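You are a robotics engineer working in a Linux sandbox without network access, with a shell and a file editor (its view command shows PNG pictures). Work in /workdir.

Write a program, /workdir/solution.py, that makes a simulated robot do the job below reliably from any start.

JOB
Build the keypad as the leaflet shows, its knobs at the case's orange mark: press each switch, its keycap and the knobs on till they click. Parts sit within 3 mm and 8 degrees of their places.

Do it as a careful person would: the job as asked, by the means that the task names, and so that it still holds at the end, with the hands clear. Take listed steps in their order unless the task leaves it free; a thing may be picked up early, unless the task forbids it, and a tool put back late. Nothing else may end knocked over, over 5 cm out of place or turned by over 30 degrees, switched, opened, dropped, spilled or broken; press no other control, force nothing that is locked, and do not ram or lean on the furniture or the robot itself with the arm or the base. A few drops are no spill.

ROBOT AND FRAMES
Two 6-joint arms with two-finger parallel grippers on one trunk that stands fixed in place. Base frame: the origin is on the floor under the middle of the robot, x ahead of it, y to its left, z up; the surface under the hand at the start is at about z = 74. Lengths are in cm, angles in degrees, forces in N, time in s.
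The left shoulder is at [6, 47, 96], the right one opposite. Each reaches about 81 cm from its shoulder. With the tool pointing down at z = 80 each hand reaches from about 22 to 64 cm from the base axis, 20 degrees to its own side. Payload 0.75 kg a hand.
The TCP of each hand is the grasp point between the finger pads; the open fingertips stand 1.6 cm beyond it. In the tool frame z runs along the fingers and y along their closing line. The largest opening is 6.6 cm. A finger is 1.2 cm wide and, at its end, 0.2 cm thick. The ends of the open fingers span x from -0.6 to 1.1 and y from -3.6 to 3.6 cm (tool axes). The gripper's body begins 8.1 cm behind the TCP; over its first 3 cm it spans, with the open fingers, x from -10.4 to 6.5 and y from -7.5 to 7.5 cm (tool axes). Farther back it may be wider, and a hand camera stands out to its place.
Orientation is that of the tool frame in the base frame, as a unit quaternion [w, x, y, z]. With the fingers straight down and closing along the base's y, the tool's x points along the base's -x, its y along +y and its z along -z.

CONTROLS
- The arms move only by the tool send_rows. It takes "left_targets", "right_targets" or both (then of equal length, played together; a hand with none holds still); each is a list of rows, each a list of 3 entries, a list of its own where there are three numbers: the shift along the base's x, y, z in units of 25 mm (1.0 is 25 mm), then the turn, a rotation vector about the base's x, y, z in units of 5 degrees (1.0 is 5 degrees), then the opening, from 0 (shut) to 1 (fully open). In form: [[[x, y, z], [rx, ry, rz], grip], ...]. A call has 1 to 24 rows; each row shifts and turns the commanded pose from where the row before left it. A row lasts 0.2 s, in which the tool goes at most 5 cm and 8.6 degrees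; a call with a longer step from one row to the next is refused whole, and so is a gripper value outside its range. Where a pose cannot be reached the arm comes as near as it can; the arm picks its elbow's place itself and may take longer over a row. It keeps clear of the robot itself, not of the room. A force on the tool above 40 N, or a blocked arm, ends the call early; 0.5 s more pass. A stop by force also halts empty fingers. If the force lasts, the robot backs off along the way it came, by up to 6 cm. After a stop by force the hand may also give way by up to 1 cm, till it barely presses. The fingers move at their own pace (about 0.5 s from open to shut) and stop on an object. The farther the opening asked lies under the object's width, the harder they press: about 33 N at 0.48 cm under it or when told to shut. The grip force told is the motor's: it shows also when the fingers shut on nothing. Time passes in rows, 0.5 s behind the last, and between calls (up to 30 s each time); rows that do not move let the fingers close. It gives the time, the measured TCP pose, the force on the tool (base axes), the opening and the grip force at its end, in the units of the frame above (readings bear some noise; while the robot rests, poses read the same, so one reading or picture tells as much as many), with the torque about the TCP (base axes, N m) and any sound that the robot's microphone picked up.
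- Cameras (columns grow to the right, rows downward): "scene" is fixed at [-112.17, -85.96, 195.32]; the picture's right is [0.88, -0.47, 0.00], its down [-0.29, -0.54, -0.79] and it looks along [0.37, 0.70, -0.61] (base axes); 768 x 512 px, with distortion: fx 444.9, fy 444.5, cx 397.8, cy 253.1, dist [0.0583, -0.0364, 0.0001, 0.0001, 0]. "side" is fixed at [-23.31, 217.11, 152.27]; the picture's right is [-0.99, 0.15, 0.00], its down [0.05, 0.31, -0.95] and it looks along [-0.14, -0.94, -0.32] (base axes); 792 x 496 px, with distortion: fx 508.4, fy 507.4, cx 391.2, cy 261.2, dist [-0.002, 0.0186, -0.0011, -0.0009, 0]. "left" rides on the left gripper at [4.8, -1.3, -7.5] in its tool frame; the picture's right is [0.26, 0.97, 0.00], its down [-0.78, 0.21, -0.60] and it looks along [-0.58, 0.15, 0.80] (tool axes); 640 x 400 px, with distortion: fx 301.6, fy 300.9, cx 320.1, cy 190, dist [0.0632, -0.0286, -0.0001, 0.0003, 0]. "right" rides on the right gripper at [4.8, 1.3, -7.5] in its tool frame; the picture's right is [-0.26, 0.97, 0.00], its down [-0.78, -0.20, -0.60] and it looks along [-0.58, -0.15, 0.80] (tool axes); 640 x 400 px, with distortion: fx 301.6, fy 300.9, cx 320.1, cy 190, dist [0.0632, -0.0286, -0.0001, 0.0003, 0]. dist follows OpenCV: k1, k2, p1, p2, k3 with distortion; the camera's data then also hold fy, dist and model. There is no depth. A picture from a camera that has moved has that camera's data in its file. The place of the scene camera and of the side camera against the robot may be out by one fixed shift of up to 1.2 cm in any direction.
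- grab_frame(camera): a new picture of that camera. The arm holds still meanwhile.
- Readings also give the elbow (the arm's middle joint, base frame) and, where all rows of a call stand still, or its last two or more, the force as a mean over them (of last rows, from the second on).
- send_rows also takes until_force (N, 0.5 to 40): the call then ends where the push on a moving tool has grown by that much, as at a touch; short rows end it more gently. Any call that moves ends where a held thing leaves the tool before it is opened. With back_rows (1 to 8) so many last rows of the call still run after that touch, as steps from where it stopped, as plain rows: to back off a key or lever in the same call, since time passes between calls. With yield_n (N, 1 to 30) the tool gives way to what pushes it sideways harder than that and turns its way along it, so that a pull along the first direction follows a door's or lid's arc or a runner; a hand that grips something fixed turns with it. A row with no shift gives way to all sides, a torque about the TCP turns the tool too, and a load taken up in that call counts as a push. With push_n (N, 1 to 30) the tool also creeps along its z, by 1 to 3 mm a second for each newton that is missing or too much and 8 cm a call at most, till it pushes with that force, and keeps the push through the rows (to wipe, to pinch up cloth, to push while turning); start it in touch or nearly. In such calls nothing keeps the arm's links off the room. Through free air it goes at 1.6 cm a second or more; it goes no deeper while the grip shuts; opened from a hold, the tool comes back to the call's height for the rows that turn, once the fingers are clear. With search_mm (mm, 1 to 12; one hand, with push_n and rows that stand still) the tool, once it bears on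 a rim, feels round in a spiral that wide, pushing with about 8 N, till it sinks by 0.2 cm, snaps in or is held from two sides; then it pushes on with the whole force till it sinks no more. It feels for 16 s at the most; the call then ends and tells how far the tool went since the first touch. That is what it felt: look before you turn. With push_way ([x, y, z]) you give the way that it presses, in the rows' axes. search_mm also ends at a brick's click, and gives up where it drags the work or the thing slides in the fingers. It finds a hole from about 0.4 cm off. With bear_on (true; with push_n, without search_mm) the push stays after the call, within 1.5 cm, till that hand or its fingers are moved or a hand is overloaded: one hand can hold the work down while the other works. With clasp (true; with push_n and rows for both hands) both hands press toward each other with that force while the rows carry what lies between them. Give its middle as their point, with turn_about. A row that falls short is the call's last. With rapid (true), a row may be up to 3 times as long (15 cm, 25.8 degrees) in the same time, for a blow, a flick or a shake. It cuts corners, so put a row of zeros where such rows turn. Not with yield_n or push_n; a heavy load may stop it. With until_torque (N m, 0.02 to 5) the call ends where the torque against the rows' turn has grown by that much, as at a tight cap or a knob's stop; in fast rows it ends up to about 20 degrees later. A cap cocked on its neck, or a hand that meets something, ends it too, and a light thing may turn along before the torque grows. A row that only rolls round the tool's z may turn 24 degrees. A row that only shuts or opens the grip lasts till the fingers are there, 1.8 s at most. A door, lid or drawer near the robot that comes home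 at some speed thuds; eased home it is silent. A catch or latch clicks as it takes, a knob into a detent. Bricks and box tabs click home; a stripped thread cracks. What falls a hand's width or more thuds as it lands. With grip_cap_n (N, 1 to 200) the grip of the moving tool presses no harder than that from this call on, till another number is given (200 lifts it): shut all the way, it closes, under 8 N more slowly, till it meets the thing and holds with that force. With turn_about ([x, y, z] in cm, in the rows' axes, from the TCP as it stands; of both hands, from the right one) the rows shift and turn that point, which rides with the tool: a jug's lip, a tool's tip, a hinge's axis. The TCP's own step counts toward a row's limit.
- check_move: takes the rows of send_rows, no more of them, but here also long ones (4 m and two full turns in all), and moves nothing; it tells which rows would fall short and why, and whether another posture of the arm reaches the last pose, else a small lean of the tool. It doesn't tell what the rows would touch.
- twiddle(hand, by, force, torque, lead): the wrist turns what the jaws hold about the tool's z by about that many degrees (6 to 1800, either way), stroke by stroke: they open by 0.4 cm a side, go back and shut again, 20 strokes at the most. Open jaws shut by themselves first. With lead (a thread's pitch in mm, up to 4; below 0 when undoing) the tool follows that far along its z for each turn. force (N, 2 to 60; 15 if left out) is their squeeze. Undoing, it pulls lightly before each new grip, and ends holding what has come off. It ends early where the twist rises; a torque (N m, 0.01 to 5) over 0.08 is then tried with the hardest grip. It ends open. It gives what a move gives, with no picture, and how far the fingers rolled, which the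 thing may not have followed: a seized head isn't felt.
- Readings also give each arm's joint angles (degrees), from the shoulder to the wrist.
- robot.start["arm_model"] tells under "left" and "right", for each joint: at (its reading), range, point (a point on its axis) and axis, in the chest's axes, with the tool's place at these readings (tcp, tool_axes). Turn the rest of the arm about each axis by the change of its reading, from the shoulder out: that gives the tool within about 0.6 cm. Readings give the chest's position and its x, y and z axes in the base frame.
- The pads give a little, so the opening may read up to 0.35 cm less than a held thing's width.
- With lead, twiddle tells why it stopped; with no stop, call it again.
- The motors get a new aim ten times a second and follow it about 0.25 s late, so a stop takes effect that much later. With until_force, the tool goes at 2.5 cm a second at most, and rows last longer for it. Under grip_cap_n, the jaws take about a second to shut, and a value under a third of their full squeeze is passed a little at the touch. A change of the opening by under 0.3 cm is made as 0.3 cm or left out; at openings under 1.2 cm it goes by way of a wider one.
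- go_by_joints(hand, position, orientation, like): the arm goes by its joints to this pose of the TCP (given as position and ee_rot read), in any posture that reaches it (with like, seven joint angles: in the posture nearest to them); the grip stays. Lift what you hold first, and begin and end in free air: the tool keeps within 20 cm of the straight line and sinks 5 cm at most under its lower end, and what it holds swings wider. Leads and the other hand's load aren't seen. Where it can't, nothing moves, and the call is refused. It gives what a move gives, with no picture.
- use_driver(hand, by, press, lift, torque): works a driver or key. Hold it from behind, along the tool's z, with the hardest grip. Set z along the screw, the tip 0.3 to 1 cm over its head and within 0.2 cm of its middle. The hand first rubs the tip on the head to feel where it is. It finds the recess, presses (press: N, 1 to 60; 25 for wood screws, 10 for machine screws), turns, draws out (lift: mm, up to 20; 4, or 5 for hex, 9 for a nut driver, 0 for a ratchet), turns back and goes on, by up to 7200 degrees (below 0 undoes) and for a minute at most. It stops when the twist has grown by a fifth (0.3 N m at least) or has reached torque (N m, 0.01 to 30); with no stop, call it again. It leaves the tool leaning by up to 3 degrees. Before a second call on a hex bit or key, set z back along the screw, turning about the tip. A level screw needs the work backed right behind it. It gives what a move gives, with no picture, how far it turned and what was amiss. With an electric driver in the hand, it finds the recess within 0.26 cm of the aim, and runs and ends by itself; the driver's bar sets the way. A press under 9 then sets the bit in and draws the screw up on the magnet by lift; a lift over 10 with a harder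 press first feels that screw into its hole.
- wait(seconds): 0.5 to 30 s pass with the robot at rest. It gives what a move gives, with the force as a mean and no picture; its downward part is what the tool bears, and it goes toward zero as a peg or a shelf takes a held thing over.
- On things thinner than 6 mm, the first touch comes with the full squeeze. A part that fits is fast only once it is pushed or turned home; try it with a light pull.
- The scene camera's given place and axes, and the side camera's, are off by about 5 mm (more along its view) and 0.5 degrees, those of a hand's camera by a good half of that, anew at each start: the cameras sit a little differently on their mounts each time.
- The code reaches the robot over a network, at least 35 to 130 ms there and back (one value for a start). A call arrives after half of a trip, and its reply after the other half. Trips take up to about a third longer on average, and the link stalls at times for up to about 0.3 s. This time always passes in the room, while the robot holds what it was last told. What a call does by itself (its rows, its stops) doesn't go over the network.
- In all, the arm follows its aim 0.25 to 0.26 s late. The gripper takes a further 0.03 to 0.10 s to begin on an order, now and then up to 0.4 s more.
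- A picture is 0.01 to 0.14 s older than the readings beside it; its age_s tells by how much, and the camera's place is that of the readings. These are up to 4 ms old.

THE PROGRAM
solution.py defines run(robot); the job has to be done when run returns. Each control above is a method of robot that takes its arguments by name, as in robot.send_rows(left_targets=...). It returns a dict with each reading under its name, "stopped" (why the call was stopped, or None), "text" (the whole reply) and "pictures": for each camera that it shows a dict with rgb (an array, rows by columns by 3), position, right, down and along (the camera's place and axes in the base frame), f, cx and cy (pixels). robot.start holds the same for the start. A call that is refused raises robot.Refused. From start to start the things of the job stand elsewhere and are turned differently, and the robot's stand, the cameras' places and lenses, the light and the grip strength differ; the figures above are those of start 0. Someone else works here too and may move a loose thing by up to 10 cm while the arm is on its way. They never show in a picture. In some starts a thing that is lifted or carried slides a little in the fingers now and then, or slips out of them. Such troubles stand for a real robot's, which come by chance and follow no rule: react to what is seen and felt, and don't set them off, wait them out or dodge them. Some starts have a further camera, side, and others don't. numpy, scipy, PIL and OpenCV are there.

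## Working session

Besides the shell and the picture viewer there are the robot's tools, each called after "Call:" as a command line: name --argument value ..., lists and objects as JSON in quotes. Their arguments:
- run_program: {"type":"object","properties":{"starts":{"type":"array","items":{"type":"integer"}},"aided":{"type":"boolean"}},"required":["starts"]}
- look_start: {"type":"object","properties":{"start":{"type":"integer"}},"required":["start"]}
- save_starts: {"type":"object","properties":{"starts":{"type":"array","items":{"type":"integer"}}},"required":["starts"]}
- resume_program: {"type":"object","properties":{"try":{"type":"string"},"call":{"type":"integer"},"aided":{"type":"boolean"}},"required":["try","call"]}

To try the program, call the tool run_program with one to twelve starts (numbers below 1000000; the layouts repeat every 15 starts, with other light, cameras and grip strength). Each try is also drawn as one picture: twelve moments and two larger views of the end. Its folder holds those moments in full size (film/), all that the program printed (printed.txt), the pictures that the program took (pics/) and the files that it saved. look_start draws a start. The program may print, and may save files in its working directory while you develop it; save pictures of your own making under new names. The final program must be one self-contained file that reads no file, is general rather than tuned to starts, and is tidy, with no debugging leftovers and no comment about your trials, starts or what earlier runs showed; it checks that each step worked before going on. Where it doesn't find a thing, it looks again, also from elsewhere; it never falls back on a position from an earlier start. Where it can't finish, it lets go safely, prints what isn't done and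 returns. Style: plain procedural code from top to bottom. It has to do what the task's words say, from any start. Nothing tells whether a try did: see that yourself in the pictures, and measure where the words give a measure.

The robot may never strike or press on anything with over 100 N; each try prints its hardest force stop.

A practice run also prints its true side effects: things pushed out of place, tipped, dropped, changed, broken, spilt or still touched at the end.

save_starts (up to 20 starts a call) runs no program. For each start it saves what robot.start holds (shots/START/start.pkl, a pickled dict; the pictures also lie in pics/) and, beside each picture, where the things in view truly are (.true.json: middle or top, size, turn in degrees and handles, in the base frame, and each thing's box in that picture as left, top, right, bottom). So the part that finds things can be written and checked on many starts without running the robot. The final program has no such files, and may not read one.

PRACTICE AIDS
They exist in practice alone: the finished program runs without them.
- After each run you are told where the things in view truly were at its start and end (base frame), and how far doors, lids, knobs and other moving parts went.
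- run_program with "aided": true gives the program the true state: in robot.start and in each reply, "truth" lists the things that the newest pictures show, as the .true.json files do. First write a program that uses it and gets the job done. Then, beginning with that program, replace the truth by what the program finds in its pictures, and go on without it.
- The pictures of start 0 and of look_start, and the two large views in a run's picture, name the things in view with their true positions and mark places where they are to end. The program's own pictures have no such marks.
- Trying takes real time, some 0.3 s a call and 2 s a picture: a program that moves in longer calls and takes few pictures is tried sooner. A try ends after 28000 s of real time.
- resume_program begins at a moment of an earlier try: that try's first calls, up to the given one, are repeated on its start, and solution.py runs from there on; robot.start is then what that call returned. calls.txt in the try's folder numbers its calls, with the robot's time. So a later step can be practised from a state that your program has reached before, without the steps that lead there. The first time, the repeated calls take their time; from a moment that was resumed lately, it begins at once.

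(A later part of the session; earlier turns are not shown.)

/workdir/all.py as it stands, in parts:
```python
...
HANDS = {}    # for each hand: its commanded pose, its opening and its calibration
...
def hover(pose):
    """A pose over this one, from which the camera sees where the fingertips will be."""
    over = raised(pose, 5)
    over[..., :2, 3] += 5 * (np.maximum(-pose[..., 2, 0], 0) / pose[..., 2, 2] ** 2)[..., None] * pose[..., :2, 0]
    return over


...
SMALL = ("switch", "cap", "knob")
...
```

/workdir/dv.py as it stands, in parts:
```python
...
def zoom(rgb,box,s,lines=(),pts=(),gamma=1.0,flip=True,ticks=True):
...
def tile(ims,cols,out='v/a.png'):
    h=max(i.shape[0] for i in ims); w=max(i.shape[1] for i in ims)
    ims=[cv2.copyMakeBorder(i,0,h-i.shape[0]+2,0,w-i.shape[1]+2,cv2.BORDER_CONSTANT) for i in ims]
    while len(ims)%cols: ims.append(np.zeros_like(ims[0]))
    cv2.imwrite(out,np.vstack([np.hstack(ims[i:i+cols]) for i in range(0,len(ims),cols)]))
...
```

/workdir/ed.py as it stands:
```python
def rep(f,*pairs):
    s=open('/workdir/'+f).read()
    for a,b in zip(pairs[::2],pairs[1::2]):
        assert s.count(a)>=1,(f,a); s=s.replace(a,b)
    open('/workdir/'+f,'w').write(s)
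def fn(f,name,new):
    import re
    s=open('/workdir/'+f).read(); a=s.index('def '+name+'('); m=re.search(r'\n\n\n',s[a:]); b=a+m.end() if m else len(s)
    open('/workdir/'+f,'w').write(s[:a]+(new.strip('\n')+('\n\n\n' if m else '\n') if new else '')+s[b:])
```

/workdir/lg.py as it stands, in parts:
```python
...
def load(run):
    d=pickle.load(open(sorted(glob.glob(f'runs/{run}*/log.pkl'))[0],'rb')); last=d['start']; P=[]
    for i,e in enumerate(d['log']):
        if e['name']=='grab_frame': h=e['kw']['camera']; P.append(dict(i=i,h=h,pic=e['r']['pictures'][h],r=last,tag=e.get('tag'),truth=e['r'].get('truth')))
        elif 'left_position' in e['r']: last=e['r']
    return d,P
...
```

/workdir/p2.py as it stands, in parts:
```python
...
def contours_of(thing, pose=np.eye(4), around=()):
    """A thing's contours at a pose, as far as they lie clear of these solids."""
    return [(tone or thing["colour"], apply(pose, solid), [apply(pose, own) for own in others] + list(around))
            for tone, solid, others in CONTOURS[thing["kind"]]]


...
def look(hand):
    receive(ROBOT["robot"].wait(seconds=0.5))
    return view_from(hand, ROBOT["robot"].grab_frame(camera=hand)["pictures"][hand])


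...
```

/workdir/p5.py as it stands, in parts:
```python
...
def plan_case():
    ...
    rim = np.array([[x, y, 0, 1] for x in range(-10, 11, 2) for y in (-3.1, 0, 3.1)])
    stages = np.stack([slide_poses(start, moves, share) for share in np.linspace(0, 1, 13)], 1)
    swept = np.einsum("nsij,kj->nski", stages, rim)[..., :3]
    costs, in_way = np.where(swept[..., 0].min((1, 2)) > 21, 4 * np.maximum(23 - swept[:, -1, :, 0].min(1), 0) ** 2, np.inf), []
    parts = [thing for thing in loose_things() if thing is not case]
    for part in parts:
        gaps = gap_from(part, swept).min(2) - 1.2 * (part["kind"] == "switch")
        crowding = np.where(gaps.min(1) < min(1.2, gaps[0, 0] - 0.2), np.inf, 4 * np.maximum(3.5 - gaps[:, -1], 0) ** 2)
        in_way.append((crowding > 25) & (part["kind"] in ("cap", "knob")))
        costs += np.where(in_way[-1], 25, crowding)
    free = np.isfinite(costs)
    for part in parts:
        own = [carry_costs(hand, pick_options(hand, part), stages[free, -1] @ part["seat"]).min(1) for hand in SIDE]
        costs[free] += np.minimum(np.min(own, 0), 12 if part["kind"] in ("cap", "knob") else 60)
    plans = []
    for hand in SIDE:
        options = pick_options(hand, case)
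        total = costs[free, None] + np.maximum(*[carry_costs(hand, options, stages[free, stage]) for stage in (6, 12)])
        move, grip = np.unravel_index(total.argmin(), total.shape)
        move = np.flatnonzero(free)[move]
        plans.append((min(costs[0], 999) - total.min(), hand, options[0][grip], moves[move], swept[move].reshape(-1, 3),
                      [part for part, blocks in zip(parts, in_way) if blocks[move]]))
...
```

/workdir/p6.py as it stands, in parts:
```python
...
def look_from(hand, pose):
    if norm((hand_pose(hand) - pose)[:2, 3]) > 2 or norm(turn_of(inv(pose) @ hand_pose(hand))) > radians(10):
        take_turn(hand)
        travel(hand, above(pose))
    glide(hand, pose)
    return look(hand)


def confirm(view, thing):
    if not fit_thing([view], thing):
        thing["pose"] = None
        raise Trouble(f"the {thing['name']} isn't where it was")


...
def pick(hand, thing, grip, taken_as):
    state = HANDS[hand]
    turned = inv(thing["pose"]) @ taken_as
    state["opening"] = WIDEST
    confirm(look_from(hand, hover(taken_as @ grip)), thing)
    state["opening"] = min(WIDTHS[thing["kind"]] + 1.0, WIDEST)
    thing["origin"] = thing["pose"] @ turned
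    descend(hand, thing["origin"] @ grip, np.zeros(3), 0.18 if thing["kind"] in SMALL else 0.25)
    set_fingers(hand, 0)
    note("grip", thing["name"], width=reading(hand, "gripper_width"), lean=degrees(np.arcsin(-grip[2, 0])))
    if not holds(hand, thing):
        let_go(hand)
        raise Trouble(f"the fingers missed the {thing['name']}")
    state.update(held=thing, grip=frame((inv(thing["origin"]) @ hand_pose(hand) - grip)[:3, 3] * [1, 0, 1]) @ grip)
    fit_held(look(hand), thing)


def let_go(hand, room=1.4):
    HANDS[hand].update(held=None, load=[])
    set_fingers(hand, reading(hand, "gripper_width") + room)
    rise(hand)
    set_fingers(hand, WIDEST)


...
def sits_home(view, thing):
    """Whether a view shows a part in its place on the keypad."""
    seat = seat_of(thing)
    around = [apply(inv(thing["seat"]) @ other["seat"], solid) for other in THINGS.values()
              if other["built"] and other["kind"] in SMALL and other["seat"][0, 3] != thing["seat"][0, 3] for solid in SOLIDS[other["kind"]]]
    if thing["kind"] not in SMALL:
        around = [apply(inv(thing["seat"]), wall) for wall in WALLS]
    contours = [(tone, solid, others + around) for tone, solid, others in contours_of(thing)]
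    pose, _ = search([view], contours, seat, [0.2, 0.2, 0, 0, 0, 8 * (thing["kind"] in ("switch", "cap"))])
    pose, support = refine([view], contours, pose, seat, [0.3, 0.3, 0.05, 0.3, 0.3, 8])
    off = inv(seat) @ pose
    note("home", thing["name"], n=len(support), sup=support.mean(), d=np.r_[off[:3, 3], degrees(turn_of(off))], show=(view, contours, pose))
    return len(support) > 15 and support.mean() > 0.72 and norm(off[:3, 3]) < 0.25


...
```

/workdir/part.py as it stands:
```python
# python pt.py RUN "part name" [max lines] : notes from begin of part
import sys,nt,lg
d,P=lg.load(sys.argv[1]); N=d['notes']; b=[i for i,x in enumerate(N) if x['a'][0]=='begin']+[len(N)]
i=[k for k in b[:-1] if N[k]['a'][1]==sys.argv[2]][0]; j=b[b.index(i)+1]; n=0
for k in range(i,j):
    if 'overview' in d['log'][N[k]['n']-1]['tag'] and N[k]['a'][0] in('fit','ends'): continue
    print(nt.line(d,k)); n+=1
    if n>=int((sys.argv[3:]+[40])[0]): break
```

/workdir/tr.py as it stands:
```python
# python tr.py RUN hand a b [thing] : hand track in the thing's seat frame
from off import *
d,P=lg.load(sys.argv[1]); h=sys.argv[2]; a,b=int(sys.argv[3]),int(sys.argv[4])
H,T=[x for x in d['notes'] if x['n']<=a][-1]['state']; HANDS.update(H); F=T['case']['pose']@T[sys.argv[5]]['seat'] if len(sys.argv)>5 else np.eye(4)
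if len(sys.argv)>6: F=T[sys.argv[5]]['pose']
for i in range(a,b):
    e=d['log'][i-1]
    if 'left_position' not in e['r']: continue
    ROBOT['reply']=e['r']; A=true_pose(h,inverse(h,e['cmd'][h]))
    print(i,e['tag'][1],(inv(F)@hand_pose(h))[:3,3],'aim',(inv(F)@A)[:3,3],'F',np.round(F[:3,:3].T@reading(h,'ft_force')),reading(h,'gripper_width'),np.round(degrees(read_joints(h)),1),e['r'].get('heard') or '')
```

```bash
cd /workdir && python - <<'E'
from ed import *
rep('p5.py','(crowding > 25)','(crowding > 12)','in_way[-1], 25,','in_way[-1], 12,','12 if part["kind"] in ("cap", "knob") else 60','16 if part["kind"] in ("cap", "knob") else 60')
rep('p6.py','0.18 if thing["kind"] in SMALL else 0.25','0.11 if thing["kind"] == "switch" else 0.16',
'''    contours = [(tone, solid, others + around) for tone, solid, others in contours_of(thing)]''','''    contours = contours_of(thing, around=around)''',
'''    let_go(hand)
    confirm(look(hand), thing)''','''    let_go(hand)
    confirm(look_from(hand, hover(target @ HANDS[hand]["grip"])), thing)''')
E
python t11.py | grep -E "^(7|8|9|14) "; sh mk; python -c "import solution"
```

```text
7 ['green cap']107 l0 [42.  6.] 41 4s | l0 l0 r-33(13)~/ l-27 r-27(7)~ l-33(5) l-33(12)~ r-9 r-9 - r-18 l-18 r-30 l-3
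8 ['red cap']341 l-9 [31.5  2. ] -81 5s | l0 l0 r-18 r-30 r-12 r-24 r-18 - r-9 r-12 r9 r0 r0 r0
9 ['outer knob']322 r33 [34.5  0. ] 145 5s | l0 l0 r-6 r-18 r-3 r-12 r-9 r0 r0 r-9 r0 r3 r0 -
14 323 l-9 [31.5  0. ] 92 6s | l0 l0 r-6 r-15 r3 r-9 r-6 r-6 r0 r18 r-6 r0 r-6 r-12
```

Call:
run_program --starts '[14,22,33,36,38,39,42,43]' --aided true

```text
start 14: the program ran to its end; ended at 858 s after 517 calls; force stops 0; side effects: none; picture: runs/033_start14/film.png
truly, at the start (base frame, cm): keypad case middle [50.3, 6.9, 75.1], turned -4.0 degrees; keypad board middle [49.5, 37.2, 76.7], turned -101.0 degrees; switch plate middle [57.4, 35.6, 76.0], turned -101.0 degrees; red key switch middle [58.7, -23.5, 75.6], turned -80.0 degrees; yellow key switch middle [56.9, -12.8, 75.6], turned -80.0 degrees; green key switch middle [59.3, -27.0, 75.6], turned -80.0 degrees; blue key switch middle [57.5, -16.4, 75.6], turned -80.0 degrees; purple key switch middle [58.1, -19.9, 75.6], turned -80.0 degrees; red keycap middle [43.3, -2.7, 74.5], turned -167.0 degrees; yellow keycap middle [43.8, -24.5, 74.5], turned 1.0 degrees; green keycap middle [52.7, -3.8, 74.5], turned 38.0 degrees; blue keycap middle [62.2, -35.4, 74.5], turned 27.0 degrees; purple keycap middle [50.2, -18.7, 74.5], turned 77.0 degrees; brass knob middle [49.5, -13.9, 74.8], turned 172.0 degrees; brass knob middle [40.9, -9.1, 74.8], turned 175.0 degrees; switch holder middle [58.1, -19.9, 74.4], turned -80.0 degrees
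truly, at the end (base frame, cm): keypad case middle [32.1, 0.7, 75.1], turned 90.0 degrees; keypad board middle [49.3, 37.3, 76.7], turned -99.0 degrees; switch plate middle [57.4, 35.6, 76.0], turned -101.0 degrees; red key switch middle [58.7, -23.5, 75.6], turned -80.0 degrees; yellow key switch middle [56.9, -12.8, 75.6], turned -80.0 degrees; green key switch middle [59.3, -27.0, 75.6], turned -80.0 degrees; blue key switch middle [57.5, -16.4, 75.6], turned -80.0 degrees; purple key switch middle [58.1, -19.9, 75.6], turned -80.0 degrees; red keycap middle [43.3, -2.7, 74.5], turned -167.0 degrees; yellow keycap middle [43.8, -24.5, 74.5], turned 1.0 degrees; green keycap middle [52.7, -3.8, 74.5], turned 38.0 degrees; blue keycap middle [62.2, -35.4, 74.5], turned 27.0 degrees; purple keycap middle [50.2, -18.7, 74.5], turned 77.0 degrees; brass knob middle [49.5, -13.9, 74.8], turned 172.0 degrees; brass knob middle [40.9, -9.1, 74.8], turned 175.0 degrees; plate rest middle [53.4, 36.4, 74.9], turned -101.0 degrees
Not done: ['board', 'plate', 'red switch', 'yellow switch', 'green switch', 'blue switch', 'purple switch', 'red cap', 'yellow cap', 'green cap', 'blue cap', 'purple cap', 'inner knob', 'outer knob']
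['the left hand was stopped', "the case isn't where it was", "the case isn't where it was", "the case isn't where it was", "the case isn't where it was"]

start 22: the program ran to its end; ended at 1168 s after 681 calls; force stops 0; side effects: none; picture: runs/033_start22/film.png
truly, at the start (base frame, cm): keypad case middle [51.0, 18.0, 75.1], turned 89.0 degrees; keypad board middle [46.5, 42.3, 76.7], turned -97.0 degrees; switch plate middle [54.4, 41.4, 76.0], turned -97.0 degrees; red key switch middle [58.1, -2.1, 75.6], turned -96.0 degrees; yellow key switch middle [59.2, 8.6, 75.6], turned -96.0 degrees; green key switch middle [57.7, -5.7, 75.6], turned -96.0 degrees; blue key switch middle [58.8, 5.0, 75.6], turned -96.0 degrees; purple key switch middle [58.5, 1.4, 75.6], turned -96.0 degrees; red keycap middle [45.1, -2.9, 74.5], turned -95.0 degrees; yellow keycap middle [36.6, -9.8, 74.5], turned -40.0 degrees; green keycap middle [40.6, 4.8, 74.5], turned 72.0 degrees; blue keycap middle [53.4, -15.4, 74.5], turned 144.0 degrees; purple keycap middle [40.9, -6.4, 74.5], turned -128.0 degrees; brass knob middle [31.3, -3.7, 74.8], turned -163.0 degrees; brass knob middle [43.6, -10.5, 74.8], turned 12.0 degrees; switch holder middle [58.5, 1.4, 74.4], turned -96.0 degrees
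truly, at the end (base frame, cm): keypad case middle [41.8, 6.4, 75.1], turned 42.0 degrees; keypad board middle [41.8, 6.3, 76.4], turned 42.0 degrees; switch plate middle [54.5, 41.3, 76.0], turned -95.0 degrees; red key switch middle [58.1, -2.1, 75.6], turned -96.0 degrees; yellow key switch middle [59.2, 8.6, 75.6], turned -96.0 degrees; green key switch middle [57.7, -5.7, 75.6], turned -96.0 degrees; blue key switch middle [58.8, 5.0, 75.6], turned -96.0 degrees; purple key switch middle [58.5, 1.4, 75.6], turned -96.0 degrees; red keycap middle [45.1, -2.9, 74.5], turned -95.0 degrees; yellow keycap middle [36.6, -9.8, 74.5], turned -40.0 degrees; green keycap middle [32.9, 12.1, 74.5], turned -150.0 degrees; blue keycap middle [53.4, -15.4, 74.5], turned 144.0 degrees; purple keycap middle [40.9, -6.4, 74.5], turned -128.0 degrees; brass knob middle [31.3, -3.7, 74.8], turned -163.0 degrees; brass knob middle [43.6, -10.5, 74.8], turned 12.0 degrees; plate rest middle [50.5, 41.9, 74.9], turned -97.0 degrees
Not done: ['plate', 'red switch', 'yellow switch', 'green switch', 'blue switch', 'purple switch', 'red cap', 'yellow cap', 'green cap', 'blue cap', 'purple cap', 'inner knob', 'outer knob']
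["the case isn't where it was", "the case isn't where it was", "the case isn't where it was", "the case isn't where it was", "the case isn't where it was", "the case isn't where it was"]

start 33: the program ran to its end; ended at 1156 s after 743 calls; force stops 0; side effects: none; picture: runs/033_start33/film.png
truly, at the start (base frame, cm): keypad case middle [50.0, 12.3, 75.1], turned -28.0 degrees; keypad board middle [36.4, 30.2, 76.7], turned -56.0 degrees; switch plate middle [43.0, 34.8, 76.0], turned -56.0 degrees; red key switch middle [60.2, -20.8, 75.6], turned -93.0 degrees; yellow key switch middle [60.7, -10.0, 75.6], turned -93.0 degrees; green key switch middle [60.0, -24.4, 75.6], turned -93.0 degrees; blue key switch middle [60.5, -13.6, 75.6], turned -93.0 degrees; purple key switch middle [60.4, -17.2, 75.6], turned -93.0 degrees; red keycap middle [47.4, -9.7, 74.5], turned 98.0 degrees; yellow keycap middle [44.8, -21.3, 74.5], turned 103.0 degrees; green keycap middle [58.2, 0.3, 74.5], turned 110.0 degrees; blue keycap middle [47.1, -16.8, 74.5], turned -82.0 degrees; purple keycap middle [39.8, -19.3, 74.5], turned -73.0 degrees; brass knob middle [47.2, -4.1, 74.8], turned -9.0 degrees; brass knob middle [38.9, -4.3, 74.8], turned -19.0 degrees; plate rest middle [39.7, 32.5, 74.9], turned -56.0 degrees
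truly, at the end (base frame, cm): keypad case middle [32.0, -1.5, 75.1], turned 67.0 degrees; keypad board middle [32.0, -1.5, 76.4], turned 68.0 degrees; switch plate middle [32.0, -1.5, 75.9], turned 68.0 degrees; blue key switch middle [31.7, -2.2, 76.4], turned -23.0 degrees; purple key switch middle [32.6, -0.2, 76.4], turned -22.0 degrees; red keycap middle [29.2, -8.3, 77.5], turned -22.0 degrees; yellow keycap middle [30.1, -6.3, 77.5], turned 158.0 degrees; green keycap middle [30.9, -4.3, 77.5], turned 158.0 degrees; brass knob middle [34.9, 5.4, 77.2], turned 13.0 degrees; brass knob middle [33.7, 2.6, 77.2], turned 4.0 degrees; plate rest middle [39.7, 32.5, 74.9], turned -56.0 degrees; gold thumb nut middle [46.0, 70.0, 74.6], turned -90.0 degrees; lithium cell middle [53.8, 67.3, 77.6], turned -90.0 degrees; lithium cell middle [59.2, 67.3, 77.6], turned -90.0 degrees; lithium cell middle [53.8, 72.5, 77.6], turned -90.0 degrees; cell block middle [56.5, 72.5, 74.8], turned -90.0 degrees
Not done: []
[]

start 36: the program ran to its end; ended at 1435 s after 874 calls; force stops 0; side effects: none; picture: runs/033_start36/film.png
truly, at the start (base frame, cm): keypad case middle [46.5, 6.2, 75.1], turned -163.0 degrees; keypad board middle [56.0, 30.6, 76.7], turned -78.0 degrees; switch plate middle [63.8, 32.3, 76.0], turned -78.0 degrees; red key switch middle [64.5, -17.9, 75.6], turned -81.0 degrees; green key switch middle [65.1, -21.5, 75.6], turned -81.0 degrees; purple key switch middle [64.0, -14.4, 75.6], turned -81.0 degrees; red keycap middle [37.6, -2.6, 74.5], turned -147.0 degrees; yellow keycap middle [58.4, -22.3, 74.5], turned -105.0 degrees; green keycap middle [42.8, -5.6, 74.5], turned 73.0 degrees; blue keycap middle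 [47.4, -34.5, 74.5], turned -75.0 degrees; purple keycap middle [46.9, -11.0, 74.5], turned 8.0 degrees; brass knob middle [29.9, -2.7, 74.8], turned -69.0 degrees; brass knob middle [55.9, -6.7, 74.8], turned -114.0 degrees; switch holder middle [64.0, -14.4, 74.4], turned -81.0 degrees; plate rest middle [59.9, 31.4, 74.9], turned -78.0 degrees
truly, at the end (base frame, cm): keypad case middle [31.6, 12.0, 75.1], turned 90.0 degrees; keypad board middle [31.6, 12.0, 76.4], turned 90.0 degrees; switch plate middle [31.6, 12.0, 75.9], turned 90.0 degrees; red key switch middle [31.6, 4.6, 76.5], turned 0.0 degrees; yellow key switch middle [62.9, -7.2, 75.6], turned -82.0 degrees; purple key switch middle [63.9, -14.4, 75.6], turned -82.0 degrees; red keycap middle [37.6, -2.6, 74.5], turned -147.0 degrees; yellow keycap middle [58.4, -22.3, 74.5], turned -105.0 degrees; green keycap middle [42.8, -5.6, 74.5], turned 73.0 degrees; blue keycap middle [47.4, -34.5, 74.5], turned -75.0 degrees; purple keycap middle [46.9, -11.0, 74.5], turned 8.0 degrees; brass knob middle [29.9, -2.7, 74.8], turned -69.0 degrees; brass knob middle [55.9, -6.7, 74.8], turned -114.0 degrees; gold thumb nut middle [46.0, 70.0, 74.6], turned -90.0 degrees; plate rest middle [59.9, 31.4, 74.9], turned -78.0 degrees; lithium cell middle [53.8, 67.3, 77.6], turned -90.0 degrees
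Not done: ['red switch', 'yellow switch', 'green switch', 'blue switch', 'purple switch', 'red cap', 'yellow cap', 'green cap', 'blue cap', 'purple cap', 'inner knob', 'outer knob']
['row 1 steps farther than a row can; nothing moved', "the case isn't where it was", "the plate doesn't go in", "the plate doesn't go in", "the left hand can't get down to its place", "the left hand can't get down to its place", "the left hand can't get down to its place", "the left hand can't get down to its place", "the left hand can't get down to its place", "the left hand can't get down to its place", "the left hand can't get down to its place", "the left hand can't get down to its place", "the left hand can't get down to its place", "the left hand can't get down to its place", "the left hand can't get down to its place"]

start 38: the program ran to its end; ended at 1128 s after 684 calls; force stops 0; side effects: none; picture: runs/033_start38/film.png
truly, at the start (base frame, cm): keypad case middle [51.7, 8.7, 75.1], turned -57.0 degrees; keypad board middle [43.8, 34.1, 76.7], turned -65.0 degrees; switch plate middle [51.0, 37.5, 76.0], turned -65.0 degrees; red key switch middle [60.0, -16.3, 75.6], turned -81.0 degrees; yellow key switch middle [58.4, -5.6, 75.6], turned -81.0 degrees; green key switch middle [60.6, -19.9, 75.6], turned -81.0 degrees; blue key switch middle [58.9, -9.2, 75.6], turned -81.0 degrees; purple key switch middle [59.5, -12.8, 75.6], turned -81.0 degrees; red keycap middle [33.4, 1.8, 74.5], turned 9.0 degrees; yellow keycap middle [35.8, -15.0, 74.5], turned -97.0 degrees; green keycap middle [49.7, -5.5, 74.5], turned -121.0 degrees; blue keycap middle [62.0, -26.8, 74.5], turned -165.0 degrees; purple keycap middle [51.5, -22.7, 74.5],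 turned -97.0 degrees; brass knob middle [40.7, -8.8, 74.8], turned -166.0 degrees; brass knob middle [28.5, -16.9, 74.8], turned 129.0 degrees; plate rest middle [47.4, 35.8, 74.9], turned -65.0 degrees
truly, at the end (base frame, cm): keypad case middle [31.9, 2.8, 75.1], turned -80.0 degrees; keypad board middle [31.9, 2.8, 76.4], turned -80.0 degrees; switch plate middle [46.4, 19.3, 74.2], turned -61.0 degrees; red key switch middle [60.0, -16.3, 75.6], turned -81.0 degrees; yellow key switch middle [58.4, -5.6, 75.6], turned -81.0 degrees; green key switch middle [60.6, -19.9, 75.6], turned -81.0 degrees; blue key switch middle [58.9, -9.2, 75.6], turned -81.0 degrees; purple key switch middle [59.5, -12.8, 75.6], turned -81.0 degrees; red keycap middle [29.4, 18.2, 74.5], turned -120.0 degrees; yellow keycap middle [35.8, -15.0, 74.5], turned -97.0 degrees; green keycap middle [49.7, -5.5, 74.5], turned -121.0 degrees; blue keycap middle [62.0, -26.8, 74.5], turned -165.0 degrees; purple keycap middle [51.5, -22.7, 74.5], turned -97.0 degrees; brass knob middle [40.7, -8.8, 74.8], turned -166.0 degrees; brass knob middle [28.5, -16.9, 74.8], turned 129.0 degrees; plate rest middle [47.4, 35.8, 74.9], turned -65.0 degrees
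Not done: ['plate', 'red switch', 'yellow switch', 'green switch', 'blue switch', 'purple switch', 'red cap', 'yellow cap', 'green cap', 'blue cap', 'purple cap', 'inner knob', 'outer knob']
['the left hand was stopped']

start 39: the program ran to its end; ended at 1229 s after 803 calls; force stops 0; side effects: none; picture: runs/033_start39/film.png
truly, at the start (base frame, cm): keypad case middle [52.0, 4.7, 75.1], turned -131.0 degrees; keypad board middle [41.8, 28.7, 76.7], turned -93.0 degrees; switch plate middle [49.8, 28.3, 76.0], turned -93.0 degrees; red key switch middle [59.5, -25.1, 75.6], turned -90.0 degrees; green key switch middle [59.5, -28.7, 75.6], turned -90.0 degrees; purple key switch middle [59.5, -21.5, 75.6], turned -90.0 degrees; red keycap middle [37.6, -12.3, 74.5], turned 46.0 degrees; yellow keycap middle [49.2, -22.4, 74.5], turned 158.0 degrees; green keycap middle [53.2, -12.6, 74.5], turned -9.0 degrees; blue keycap middle [43.8, -32.1, 74.5], turned -107.0 degrees; purple keycap middle [46.7, -7.9, 74.5], turned -127.0 degrees; brass knob middle [35.5, -2.7, 74.8], turned -130.0 degrees; brass knob middle [42.5, -12.2, 74.8], turned -166.0 degrees; switch holder middle [59.5, -21.5, 74.4], turned -90.0 degrees; plate rest middle [45.8, 28.5, 74.9], turned -93.0 degrees
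truly, at the end (base frame, cm): keypad case middle [33.3, 0.1, 75.1], turned 145.0 degrees; keypad board middle [33.3, 0.2, 76.4], turned 145.0 degrees; switch plate middle [33.3, 0.1, 75.9], turned 145.0 degrees; green key switch middle [35.8, -1.6, 76.4], turned 55.0 degrees; blue key switch middle [34.0, -0.3, 76.4], turned 55.0 degrees; purple key switch middle [32.2, 1.0, 76.4], turned 55.0 degrees; red keycap middle [39.4, -4.1, 77.5], turned -35.0 degrees; yellow keycap middle [37.6, -2.8, 77.5], turned -126.0 degrees; green keycap middle [35.8, -1.6, 77.5], turned 55.0 degrees; purple keycap middle [32.2, 1.0, 77.5], turned -35.0 degrees; brass knob middle [29.7, 2.7, 77.2], turned -60.0 degrees; brass knob middle [27.3, 4.4, 77.2], turned -81.0 degrees; plate rest middle [45.8, 28.5, 74.9], turned -93.0 degrees; gold thumb nut middle [46.0, 65.0, 74.6], turned -90.0 degrees; lithium cell middle [53.8, 62.3, 77.6], turned -90.0 degrees; lithium cell middle [53.8, 67.5, 77.6], turned -90.0 degrees
Not done: []
['the fingers missed the blue cap', "the blue cap isn't where it was"]

start 42: the program ran to its end; ended at 1135 s after 722 calls; force stops 0; side effects: none; picture: runs/033_start42/film.png
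truly, at the start (base frame, cm): keypad case middle [43.1, -1.0, 75.1], turned -7.0 degrees; keypad board middle [51.2, 21.1, 76.7], turned -100.0 degrees; switch plate middle [59.0, 19.8, 76.0], turned -100.0 degrees; red key switch middle [62.5, -24.2, 75.6], turned -97.0 degrees; yellow key switch middle [63.9, -13.5, 75.6], turned -97.0 degrees; green key switch middle [62.1, -27.8, 75.6], turned -97.0 degrees; blue key switch middle [63.4, -17.1, 75.6], turned -97.0 degrees; purple key switch middle [63.0, -20.6, 75.6], turned -97.0 degrees; red keycap middle [44.8, -25.1, 74.5], turned 114.0 degrees; yellow keycap middle [55.5, -21.1, 74.5], turned 42.0 degrees; green keycap middle [57.1, -8.1, 74.5], turned -134.0 degrees; blue keycap middle [56.3, -28.2, 74.5], turned 95.0 degrees; purple keycap middle [54.6, -14.2, 74.5], turned 3.0 degrees; brass knob middle [46.5, -18.8, 74.8], turned -127.0 degrees; brass knob middle [39.3, -22.6, 74.8], turned 84.0 degrees; plate rest middle [55.1, 20.4, 74.9], turned -100.0 degrees
truly, at the end (base frame, cm): keypad case middle [36.1, -3.9, 75.1], turned -35.0 degrees; keypad board middle [36.1, -3.9, 76.4], turned -35.0 degrees; switch plate middle [36.2, -3.9, 75.9], turned -35.0 degrees; red keycap middle [30.1, 0.4, 77.5], turned 55.0 degrees; yellow keycap middle [31.9, -0.9, 77.5], turned -35.0 degrees; green keycap middle [33.7, -2.1, 77.5], turned -36.0 degrees; blue keycap middle [35.5, -3.4, 77.5], turned -125.0 degrees; purple keycap middle [37.3, -4.7, 77.5], turned -35.0 degrees; brass knob middle [39.7, -6.4, 77.2], turned 138.0 degrees; brass knob middle [42.2, -8.1, 77.2], turned -176.0 degrees; gold thumb nut middle [46.0, 60.0, 74.6], turned -90.0 degrees; lithium cell middle [53.8, 57.3, 77.6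], turned -90.0 degrees; lithium cell middle [53.8, 62.5, 77.6], turned -90.0 degrees; lithium cell middle [59.2, 57.3, 77.6], turned -90.0 degrees; lithium cell middle [53.8, 67.7, 77.6], turned -90.0 degrees; cell block middle [56.5, 62.5, 74.8], turned -90.0 degrees
Not done: []
[]

start 43: the program ran to its end; ended at 861 s after 527 calls; force stops 0; side effects: none; picture: runs/033_start43/film.png
truly, at the start (base frame, cm): keypad case middle [48.1, 13.2, 75.1], turned -157.0 degrees; keypad board middle [52.1, 35.1, 76.7], turned -83.0 degrees; switch plate middle [60.1, 36.0, 76.0], turned -83.0 degrees; red key switch middle [63.7, -23.3, 75.6], turned -80.0 degrees; yellow key switch middle [61.8, -12.7, 75.6], turned -80.0 degrees; green key switch middle [64.4, -26.9, 75.6], turned -80.0 degrees; blue key switch middle [62.4, -16.2, 75.6], turned -80.0 degrees; purple key switch middle [63.1, -19.8, 75.6], turned -80.0 degrees; red keycap middle [46.5, -14.9, 74.5], turned -161.0 degrees; yellow keycap middle [51.8, -22.6, 74.5], turned 94.0 degrees; green keycap middle [57.1, 1.1, 74.5], turned 81.0 degrees; blue keycap middle [37.4, -26.7, 74.5], turned 109.0 degrees; purple keycap middle [56.5, -21.1, 74.5], turned -105.0 degrees; brass knob middle [40.1, -3.2, 74.8], turned 64.0 degrees; brass knob middle [36.1, -16.6, 74.8], turned 66.0 degrees; switch holder middle [63.1, -19.8, 74.4], turned -80.0 degrees
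truly, at the end (base frame, cm): keypad case middle [31.4, 0.2, 75.1], turned -98.0 degrees; keypad board middle [51.9, 35.1, 76.7], turned -85.0 degrees; switch plate middle [60.1, 36.0, 76.0], turned -83.0 degrees; yellow key switch middle [61.8, -12.7, 75.6], turned -80.0 degrees; blue key switch middle [62.4, -16.2, 75.6], turned -80.0 degrees; green keycap middle [57.1, 1.1, 74.5], turned 81.0 degrees; blue keycap middle [37.4, -26.7, 74.5], turned 109.0 degrees; plate rest middle [56.1, 35.5, 74.9], turned -83.0 degrees; gold thumb nut middle [46.0, 70.0, 74.6], turned -90.0 degrees; lithium cell middle [53.8, 67.3, 77.6], turned -90.0 degrees; lithium cell middle [59.2, 67.3, 77.6], turned -90.0 degrees; lithium cell middle [53.8, 72.5, 77.6], turned -90.0 degrees; cell block middle [56.5, 72.5, 74.8], turned -90.0 degrees; lithium cell middle [59.2, 72.5, 77.6], turned -90.0 degrees; lithium cell middle [53.8, 77.7, 77.6], turned -90.0 degrees; switch holder middle [63.1, -19.8, 74.4], turned -80.0 degrees
Not done: ['board', 'plate', 'red switch', 'yellow switch', 'green switch', 'blue switch', 'purple switch', 'red cap', 'yellow cap', 'green cap', 'blue cap', 'purple cap', 'inner knob', 'outer knob']
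["the case isn't where it was", "the case isn't where it was", "the case isn't where it was", "the case isn't where it was", "the case isn't where it was"]
```

```bash
cd /workdir; python part.py 033_start14 board 24; echo; python part.py 033_start22 plate 10; echo; python part.py 033_start43 board 18 | tail -8; echo; python part.py 033_start38 plate 10; echo; python nt.py 033_start36 "TROUB|slide|sunk|plan|held" | head -50; python part.py 033_start39 "blue cap" 10
```

```text
#17 c88 begin board 
#18 c88 slide 287.51 left [-18.46 -6.54 96.00] [] 
#19 c95 fit case True n=175 sup=0.93 moved=[0.22 0.05 -0.01] yaw=-0.04
#20 c100 descend left 0 miss=[0.02 0.00 -0.02]
#21 c101 grip case width=6.20 lean=-9.00
#22 c103 held case n=162 sup=0.90 d=[-0.04 0.00 -0.09 0.53 0.08 -0.09] tilt=0.40
#23 c111 fit case True n=173 sup=0.92 moved=[0.03 0.21 0.07] yaw=-1.77
#24 c111 slide 0.76 right [1.28 -4.56 0.00] [] 
#25 c111 plan board 0.04 left 
#26 c116 fit board True n=225 sup=1.00 moved=[0.02 -0.06 -0.05] yaw=0.51
#27 c121 descend left 0 miss=[0.14 -0.07 0.06]
#28 c122 grip board width=3.94 lean=0.00
#29 c124 held board n=231 sup=1.00 d=[-0.04 0.00 0.04 -2.14 0.11 -0.05] tilt=1.87
#30 c125 EVENT rise None stopped in row 12 (left hand): the held thing left the tool; the commanded pose is now the measured one 
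#31 c125 TROUBLE the left hand was stopped 
#47 c173 found [] 
#48 c173 plan board 0.04 left 
#49 c178 fit board True n=230 sup=1.00 moved=[-0.09 -0.17 -0.05] yaw=-0.61
#50 c183 descend left 0 miss=[0.04 -0.01 -0.04]
#51 c184 grip board width=3.94 lean=0.00
#52 c186 held board n=228 sup=1.00 d=[-0.03 0.01 0.00 0.01 0.11 -0.15] tilt=0.63
#53 c193 held board n=228 sup=1.00 d=[0.00 -0.00 -0.00 -0.21 0.02 -0.00] tilt=0.37
#54 c193 fit case False n=168 sup=0.68 moved=[-0.01 -0.06 -0.15] yaw=0.43
#55 c193 TROUBLE the case isn't where it was 

#46 c176 begin plate 
#47 c176 plan plate 0.03 left 
#48 c181 fit plate True n=307 sup=0.98 moved=[-0.04 -0.00 -0.05] yaw=0.20
#49 c186 descend left 0 miss=[0.04 -0.01 0.07]
#50 c187 grip plate width=3.94 lean=0.00
#51 c189 held plate n=318 sup=0.77 d=[-0.02 -0.03 0.04 0.88 0.41 0.03] tilt=1.53
#52 c195 held plate n=319 sup=0.69 d=[-0.01 0.08 0.03 -0.31 0.20 -0.31] tilt=0.92
#53 c195 fit case False n=24 sup=0.92 moved=[-0.25 -0.12 0.01] yaw=0.36
#54 c195 TROUBLE the case isn't where it was 
#55 c202 held plate n=317 sup=0.53 d=[0.01 -0.09 -0.01 -0.13 -0.04 0.26] tilt=0.56

#27 c121 descend left 0 miss=[-0.00 0.00 -0.09]
#28 c122 grip board width=3.94 lean=0.00
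#29 c124 held board n=335 sup=0.99 d=[0.03 -0.02 0.05 -1.28 0.13 0.34] tilt=0.61
#30 c130 held board n=335 sup=1.00 d=[-0.00 -0.00 -0.01 -0.40 0.04 0.00] tilt=0.50
#31 c130 fit case False n=136 sup=0.67 moved=[-0.10 0.01 -0.04] yaw=0.15
#32 c130 TROUBLE the case isn't where it was 
#33 c137 held board n=335 sup=0.99 d=[-0.01 -0.00 -0.01 0.10 0.08 -0.02] tilt=0.68
#34 c142 descend left 0 miss=[-0.02 0.01 0.03]

#47 c181 begin plate 
#48 c181 plan plate 0.01 left 
#49 c186 fit plate True n=304 sup=1.00 moved=[-0.03 0.02 0.04] yaw=-0.04
#50 c191 descend left 0 miss=[0.00 -0.01 -0.01]
#51 c192 grip plate width=3.93 lean=0.00
#52 c194 held plate n=320 sup=0.78 d=[-0.05 0.01 -0.02 -1.62 0.28 0.10] tilt=1.09
#53 c197 EVENT travel thud stopped in row 9 (left hand): the held thing left the tool; the commanded pose is now the measured one 
#54 c197 TROUBLE the left hand was stopped 
#69 c243 found [plate] 
#84 c287 found [plate] 

#18 c85 slide 177.75 left [-16.39 5.90 -96.00] [] 
#23 c104 held case n=191 sup=0.96 d=[0.11 -0.09 -0.08 -0.22 0.15 0.20] tilt=0.43
#24 c106 TROUBLE row 1 steps farther than a row can; nothing moved 
#25 c110 slide 178.89 left [-16.47 5.87 -96.00] [] 
#27 c114 TROUBLE the case isn't where it was 
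#45 c164 slide 326.32 left [-4.47 1.67 -48.00] [] 
#49 c177 held case n=163 sup=0.98 d=[-0.01 0.10 -0.08 0.75 -0.31 -0.37] tilt=0.69
#51 c185 slide 0.01 left [0.10 -0.10 0.00] [] 
#52 c185 plan board 0.06 left 
#57 c205 held board n=333 sup=0.99 d=[-0.00 0.08 -0.01 1.69 0.37 -0.42] tilt=2.07
#58 c212 held board n=333 sup=1.00 d=[-0.00 -0.01 -0.02 0.34 0.12 -0.01] tilt=0.38
#61 c220 sunk 1 at=[-0.05 0.04 0.47] f=[-1.40 1.00 8.80]
#66 c226 plan plate 1.61 left 
#70 c240 held plate n=344 sup=0.77 d=[0.06 0.06 -0.02 1.06 0.32 -0.23] tilt=1.40
#71 c247 held plate n=343 sup=0.75 d=[-0.00 0.05 0.01 -1.81 0.04 -0.19] tilt=1.90
#74 c255 sunk 1 at=[0.00 -0.01 0.59] f=[-0.30 1.30 12.10]
#75 c261 held plate n=343 sup=0.73 d=[-0.00 -0.00 -0.01 -0.81 0.07 0.00] tilt=2.72
#78 c269 sunk 1 at=[0.05 -0.00 0.54] f=[-1.00 1.40 13.40]
#79 c275 held plate n=348 sup=0.67 d=[-0.01 -0.04 -0.21 0.19 0.84 0.18] tilt=2.79
#82 c283 sunk 1 at=[0.02 -0.02 0.52] f=[-4.60 7.40 11.50]
#83 c289 held plate n=348 sup=0.71 d=[-0.01 0.04 -0.12 -0.63 -0.28 0.49] tilt=3.39
#88 c308 sunk 0 at=[0.08 -0.06 0.99] f=[0.70 -1.30 8.10]
#89 c308 TROUBLE the plate doesn't go in 
#90 c316 held plate n=350 sup=0.68 d=[0.01 -0.04 -0.29 1.18 0.06 0.23] tilt=1.44
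#93 c329 sunk 2 at=[0.03 0.08 0.20] f=[-3.30 2.80 8.50]
#95 c335 plan plate 1.66 left 
#99 c346 held plate n=349 sup=0.74 d=[0.10 0.07 0.00 0.93 0.24 -0.04] tilt=1.23
#100 c353 held plate n=348 sup=0.72 d=[-0.00 0.04 -0.02 -1.24 0.37 -0.24] tilt=1.45
#104 c367 sunk 1 at=[0.02 -0.05 0.64] f=[-0.60 -0.80 13.50]
#105 c373 held plate n=348 sup=0.73 d=[-0.00 0.00 0.01 -1.25 -0.18 0.05] tilt=2.78
#108 c381 sunk 1 at=[-0.05 -0.05 0.65] f=[-1.00 1.00 11.40]
#109 c387 held plate n=348 sup=0.74 d=[0.00 -0.00 0.00 -0.68 -0.03 0.02] tilt=3.28
#112 c395 sunk 1 at=[0.00 -0.03 0.60] f=[-3.60 5.50 9.90]
#113 c401 held plate n=348 sup=0.73 d=[-0.00 -0.00 0.00 -0.35 -0.10 0.03] tilt=3.70
#116 c409 sunk 1 at=[-0.01 -0.04 0.60] f=[-0.90 1.50 12.00]
#117 c409 TROUBLE the plate doesn't go in 
#118 c417 held plate n=348 sup=0.67 d=[-0.00 -0.07 0.04 0.98 -0.21 0.22] tilt=1.21
#120 c424 sunk 2 at=[0.06 0.24 0.11] f=[15.30 -1.80 9.40]
#122 c430 plan plate 1.85 left 
#126 c441 held plate n=349 sup=0.81 d=[0.05 0.05 -0.01 0.36 0.35 0.03] tilt=0.84
#127 c448 held plate n=349 sup=0.74 d=[-0.00 0.02 -0.20 -0.50 0.37 -0.11] tilt=0.88
#131 c462 sunk 1 at=[0.03 -0.04 0.43] f=[1.60 -2.30 12.00]
#136 c468 plan red switch 2.41 right 
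#143 c501 held red switch n=54 sup=0.93 d=[0.02 0.02 0.01 0.66 1.15 -0.10] tilt=1.22
#144 c508 held red switch n=55 sup=0.98 d=[0.00 -0.01 -0.03 -0.32 0.36 -0.17] tilt=0.60
#147 c515 sunk 2 at=[0.05 -0.05 0.08] f=[0.10 -1.10 9.10]
#156 c551 TROUBLE the left hand can't get down to its place 
#162 c583 TROUBLE the left hand can't get down to its place 
#168 c615 TROUBLE the left hand can't get down to its place 
#174 c647 TROUBLE the left hand can't get down to its place 
#208 c596 begin blue cap 
#209 c596 plan blue cap 0.07 right 
#210 c601 fit blue cap True n=77 sup=1.00 moved=[0.01 -0.01 0.00] yaw=0.45
#211 c606 descend right 0 miss=[-0.03 0.05 -0.03]
#212 c607 grip blue cap width=0.00 lean=0.00
#213 c610 TROUBLE the fingers missed the blue cap 
#214 c614 plan blue cap 0.07 right 
#215 c617 fit blue cap False n=77 sup=0.00 moved=[0.00 0.00 0.00] yaw=-20.00
#216 c617 TROUBLE the blue cap isn't where it was 
#222 c666 found [] 
```

```bash
cd /workdir && cat > ms.py <<'E'
# python ms.py box cols width RUN:id,id ... : overlays from several runs
import sys,lg,cv2
from dv import zoom,tile
box=eval(sys.argv[1]) or (0,0,640,400); cols=int(sys.argv[2]); W=int(sys.argv[3]); ims=[]
for a in sys.argv[4:]:
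  r,ids=a.split(':'); d,P=lg.load(r.replace('_','_start')+'/' if 'start' not in r else r)
  for i in eval('['+ids+']'):
    x=d['notes'][int(i)]
    if i!=int(i): pic,u=[p for p in P if p['i']>=x['n']][0]['pic'],[]
    else: pic,u=x['k'].get('show') or ([p for p in P if p['i']<x['n']][-1]['pic'],[])
    im=zoom(pic['rgb'],box,W/cols/(box[2]-box[0]),pts=[(u,(0,255,0))] if len(u) else [],gamma=.75,ticks=False); cv2.putText(im,r+' %g '%i+' '.join(map(str,x['a'][:2])),(4,16),0,.5,(0,255,255)); ims.append(im)
tile(ims,cols)
E
sed -i "s#f'runs/{run}\*/log.pkl'#f'runs/{run}log.pkl' if run.endswith('/') else f'runs/{run}*/log.pkl'#" lg.py; python ms.py 0 2 1280 033_14:54 033_43:31 033_22:53 033_36:71; python nt.py 033_start36 . 148 157; python tr.py 033_start36 left 524 533 "red switch";  python tr.py 033_start36 left 251 257 "plate"
```

```text
#148 c521 fit case True n=346 sup=0.96 moved=[-0.00 -0.05 0.01] yaw=0.05
#149 c521 truth red switch case [31.60 12.00] 90 [-7.40 0.10 75.60 77.40] yaw -90 tilt 0 
#150 c521 home red switch n=82 sup=1.00 d=[0.02 0.00 -0.01 0.00 0.00 -0.34]
#151 c527 fit case True n=604 sup=0.96 moved=[-0.06 -0.05 -0.29] yaw=0.12
#152 c532 descend left 0 miss=[-0.03 0.10 -0.29]
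#153 c538 descend left 1 miss=[-0.05 -0.05 -0.34]
#154 c544 descend left 2 miss=[-0.08 0.06 -0.31]
#155 c550 descend left 3 miss=[-0.06 0.07 -0.31]
#156 c551 TROUBLE the left hand can't get down to its place 
524 travel [ 0.16 -0.22 10.14] aim [-0.33 -0.18 10.76] F [14.  7. -1.] 6.44 [-58.6  45.4  65.2   1.6  69.  -56.6] 
525 glide [-0.12 -0.27  6.84] aim [-0.34 -0.2   7.16] F [-2. -2.  4.] 6.44 [-58.8  48.3  66.8   1.6  64.2 -56.9] 
526 look_from [-0.11 -0.25  6.8 ] aim [-0.34 -0.2   7.16] F [-1. -1.  4.] 6.44 [-58.8  48.3  66.9   1.6  64.1 -56.9] 
528 glide [-0.19 -0.17  5.36] aim [-0.42 -0.15  5.74] F [ 1. -0.  3.] 0.0 [-58.9  49.8  67.2   1.6  62.5 -57.2] 
529 steer [-0.11 -0.11  4.48] aim [-0.36 -0.04  4.77] F [-2. -2.  5.] 0.0 [-59.   50.3  68.2   1.7  60.9 -57.3] 
530 steer [-0.1   0.04  3.47] aim [-0.34  0.04  3.78] F [-2. -2.  5.] 0.0 [-59.1  51.2  68.7   1.7  59.5 -57.5] 
531 steer [-0.08  0.07  2.67] aim [-0.32  0.05  2.9 ] F [-2. -3.  5.] 0.0 [-59.1  51.9  69.1   1.7  58.4 -57.6] 
532 steer [-0.17  0.03  1.98] aim [-0.32  0.04  1.95] F [-2. -2. 10.] 0.0 [-59.2  52.6  69.2   1.7  57.3 -57.6] 
251 steer [-0.1  -0.19  3.57] aim [-0.32 -0.26  3.72] F [-1. -1.  3.] 3.94 [-58.6  50.3  72.5   9.6  70.3  29.6] 
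252 steer [-0.08 -0.18  2.52] aim [-0.3  -0.24  2.78] F [-1. -2.  3.] 3.94 [-58.6  51.4  72.8   9.7  68.9  29.3] 
253 steer [-0.09 -0.14  1.75] aim [-0.28 -0.21  1.98] F [-2. -1.  4.] 3.94 [-58.6  52.2  73.    9.7  67.9  29.1] 
254 steer [-0.06 -0.1   0.79] aim [-0.26 -0.21  1.09] F [-1. -1.  3.] 3.94 [-58.6  53.3  73.1   9.8  66.9  28.9] 
255 steer [-0.05 -0.13  0.67] aim [-0.26 -0.22  0.39] F [ 1.  0. 12.] 3.94 [-58.6  53.4  73.2   9.9  66.6  28.9] 
256 rise [-0.17 -0.19  8.19] aim [-0.82 -0.59 10.39] F [ 1.  0. -7.] 3.94 [-58.7  46.2  70.2   9.4  77.   30.6] 
```

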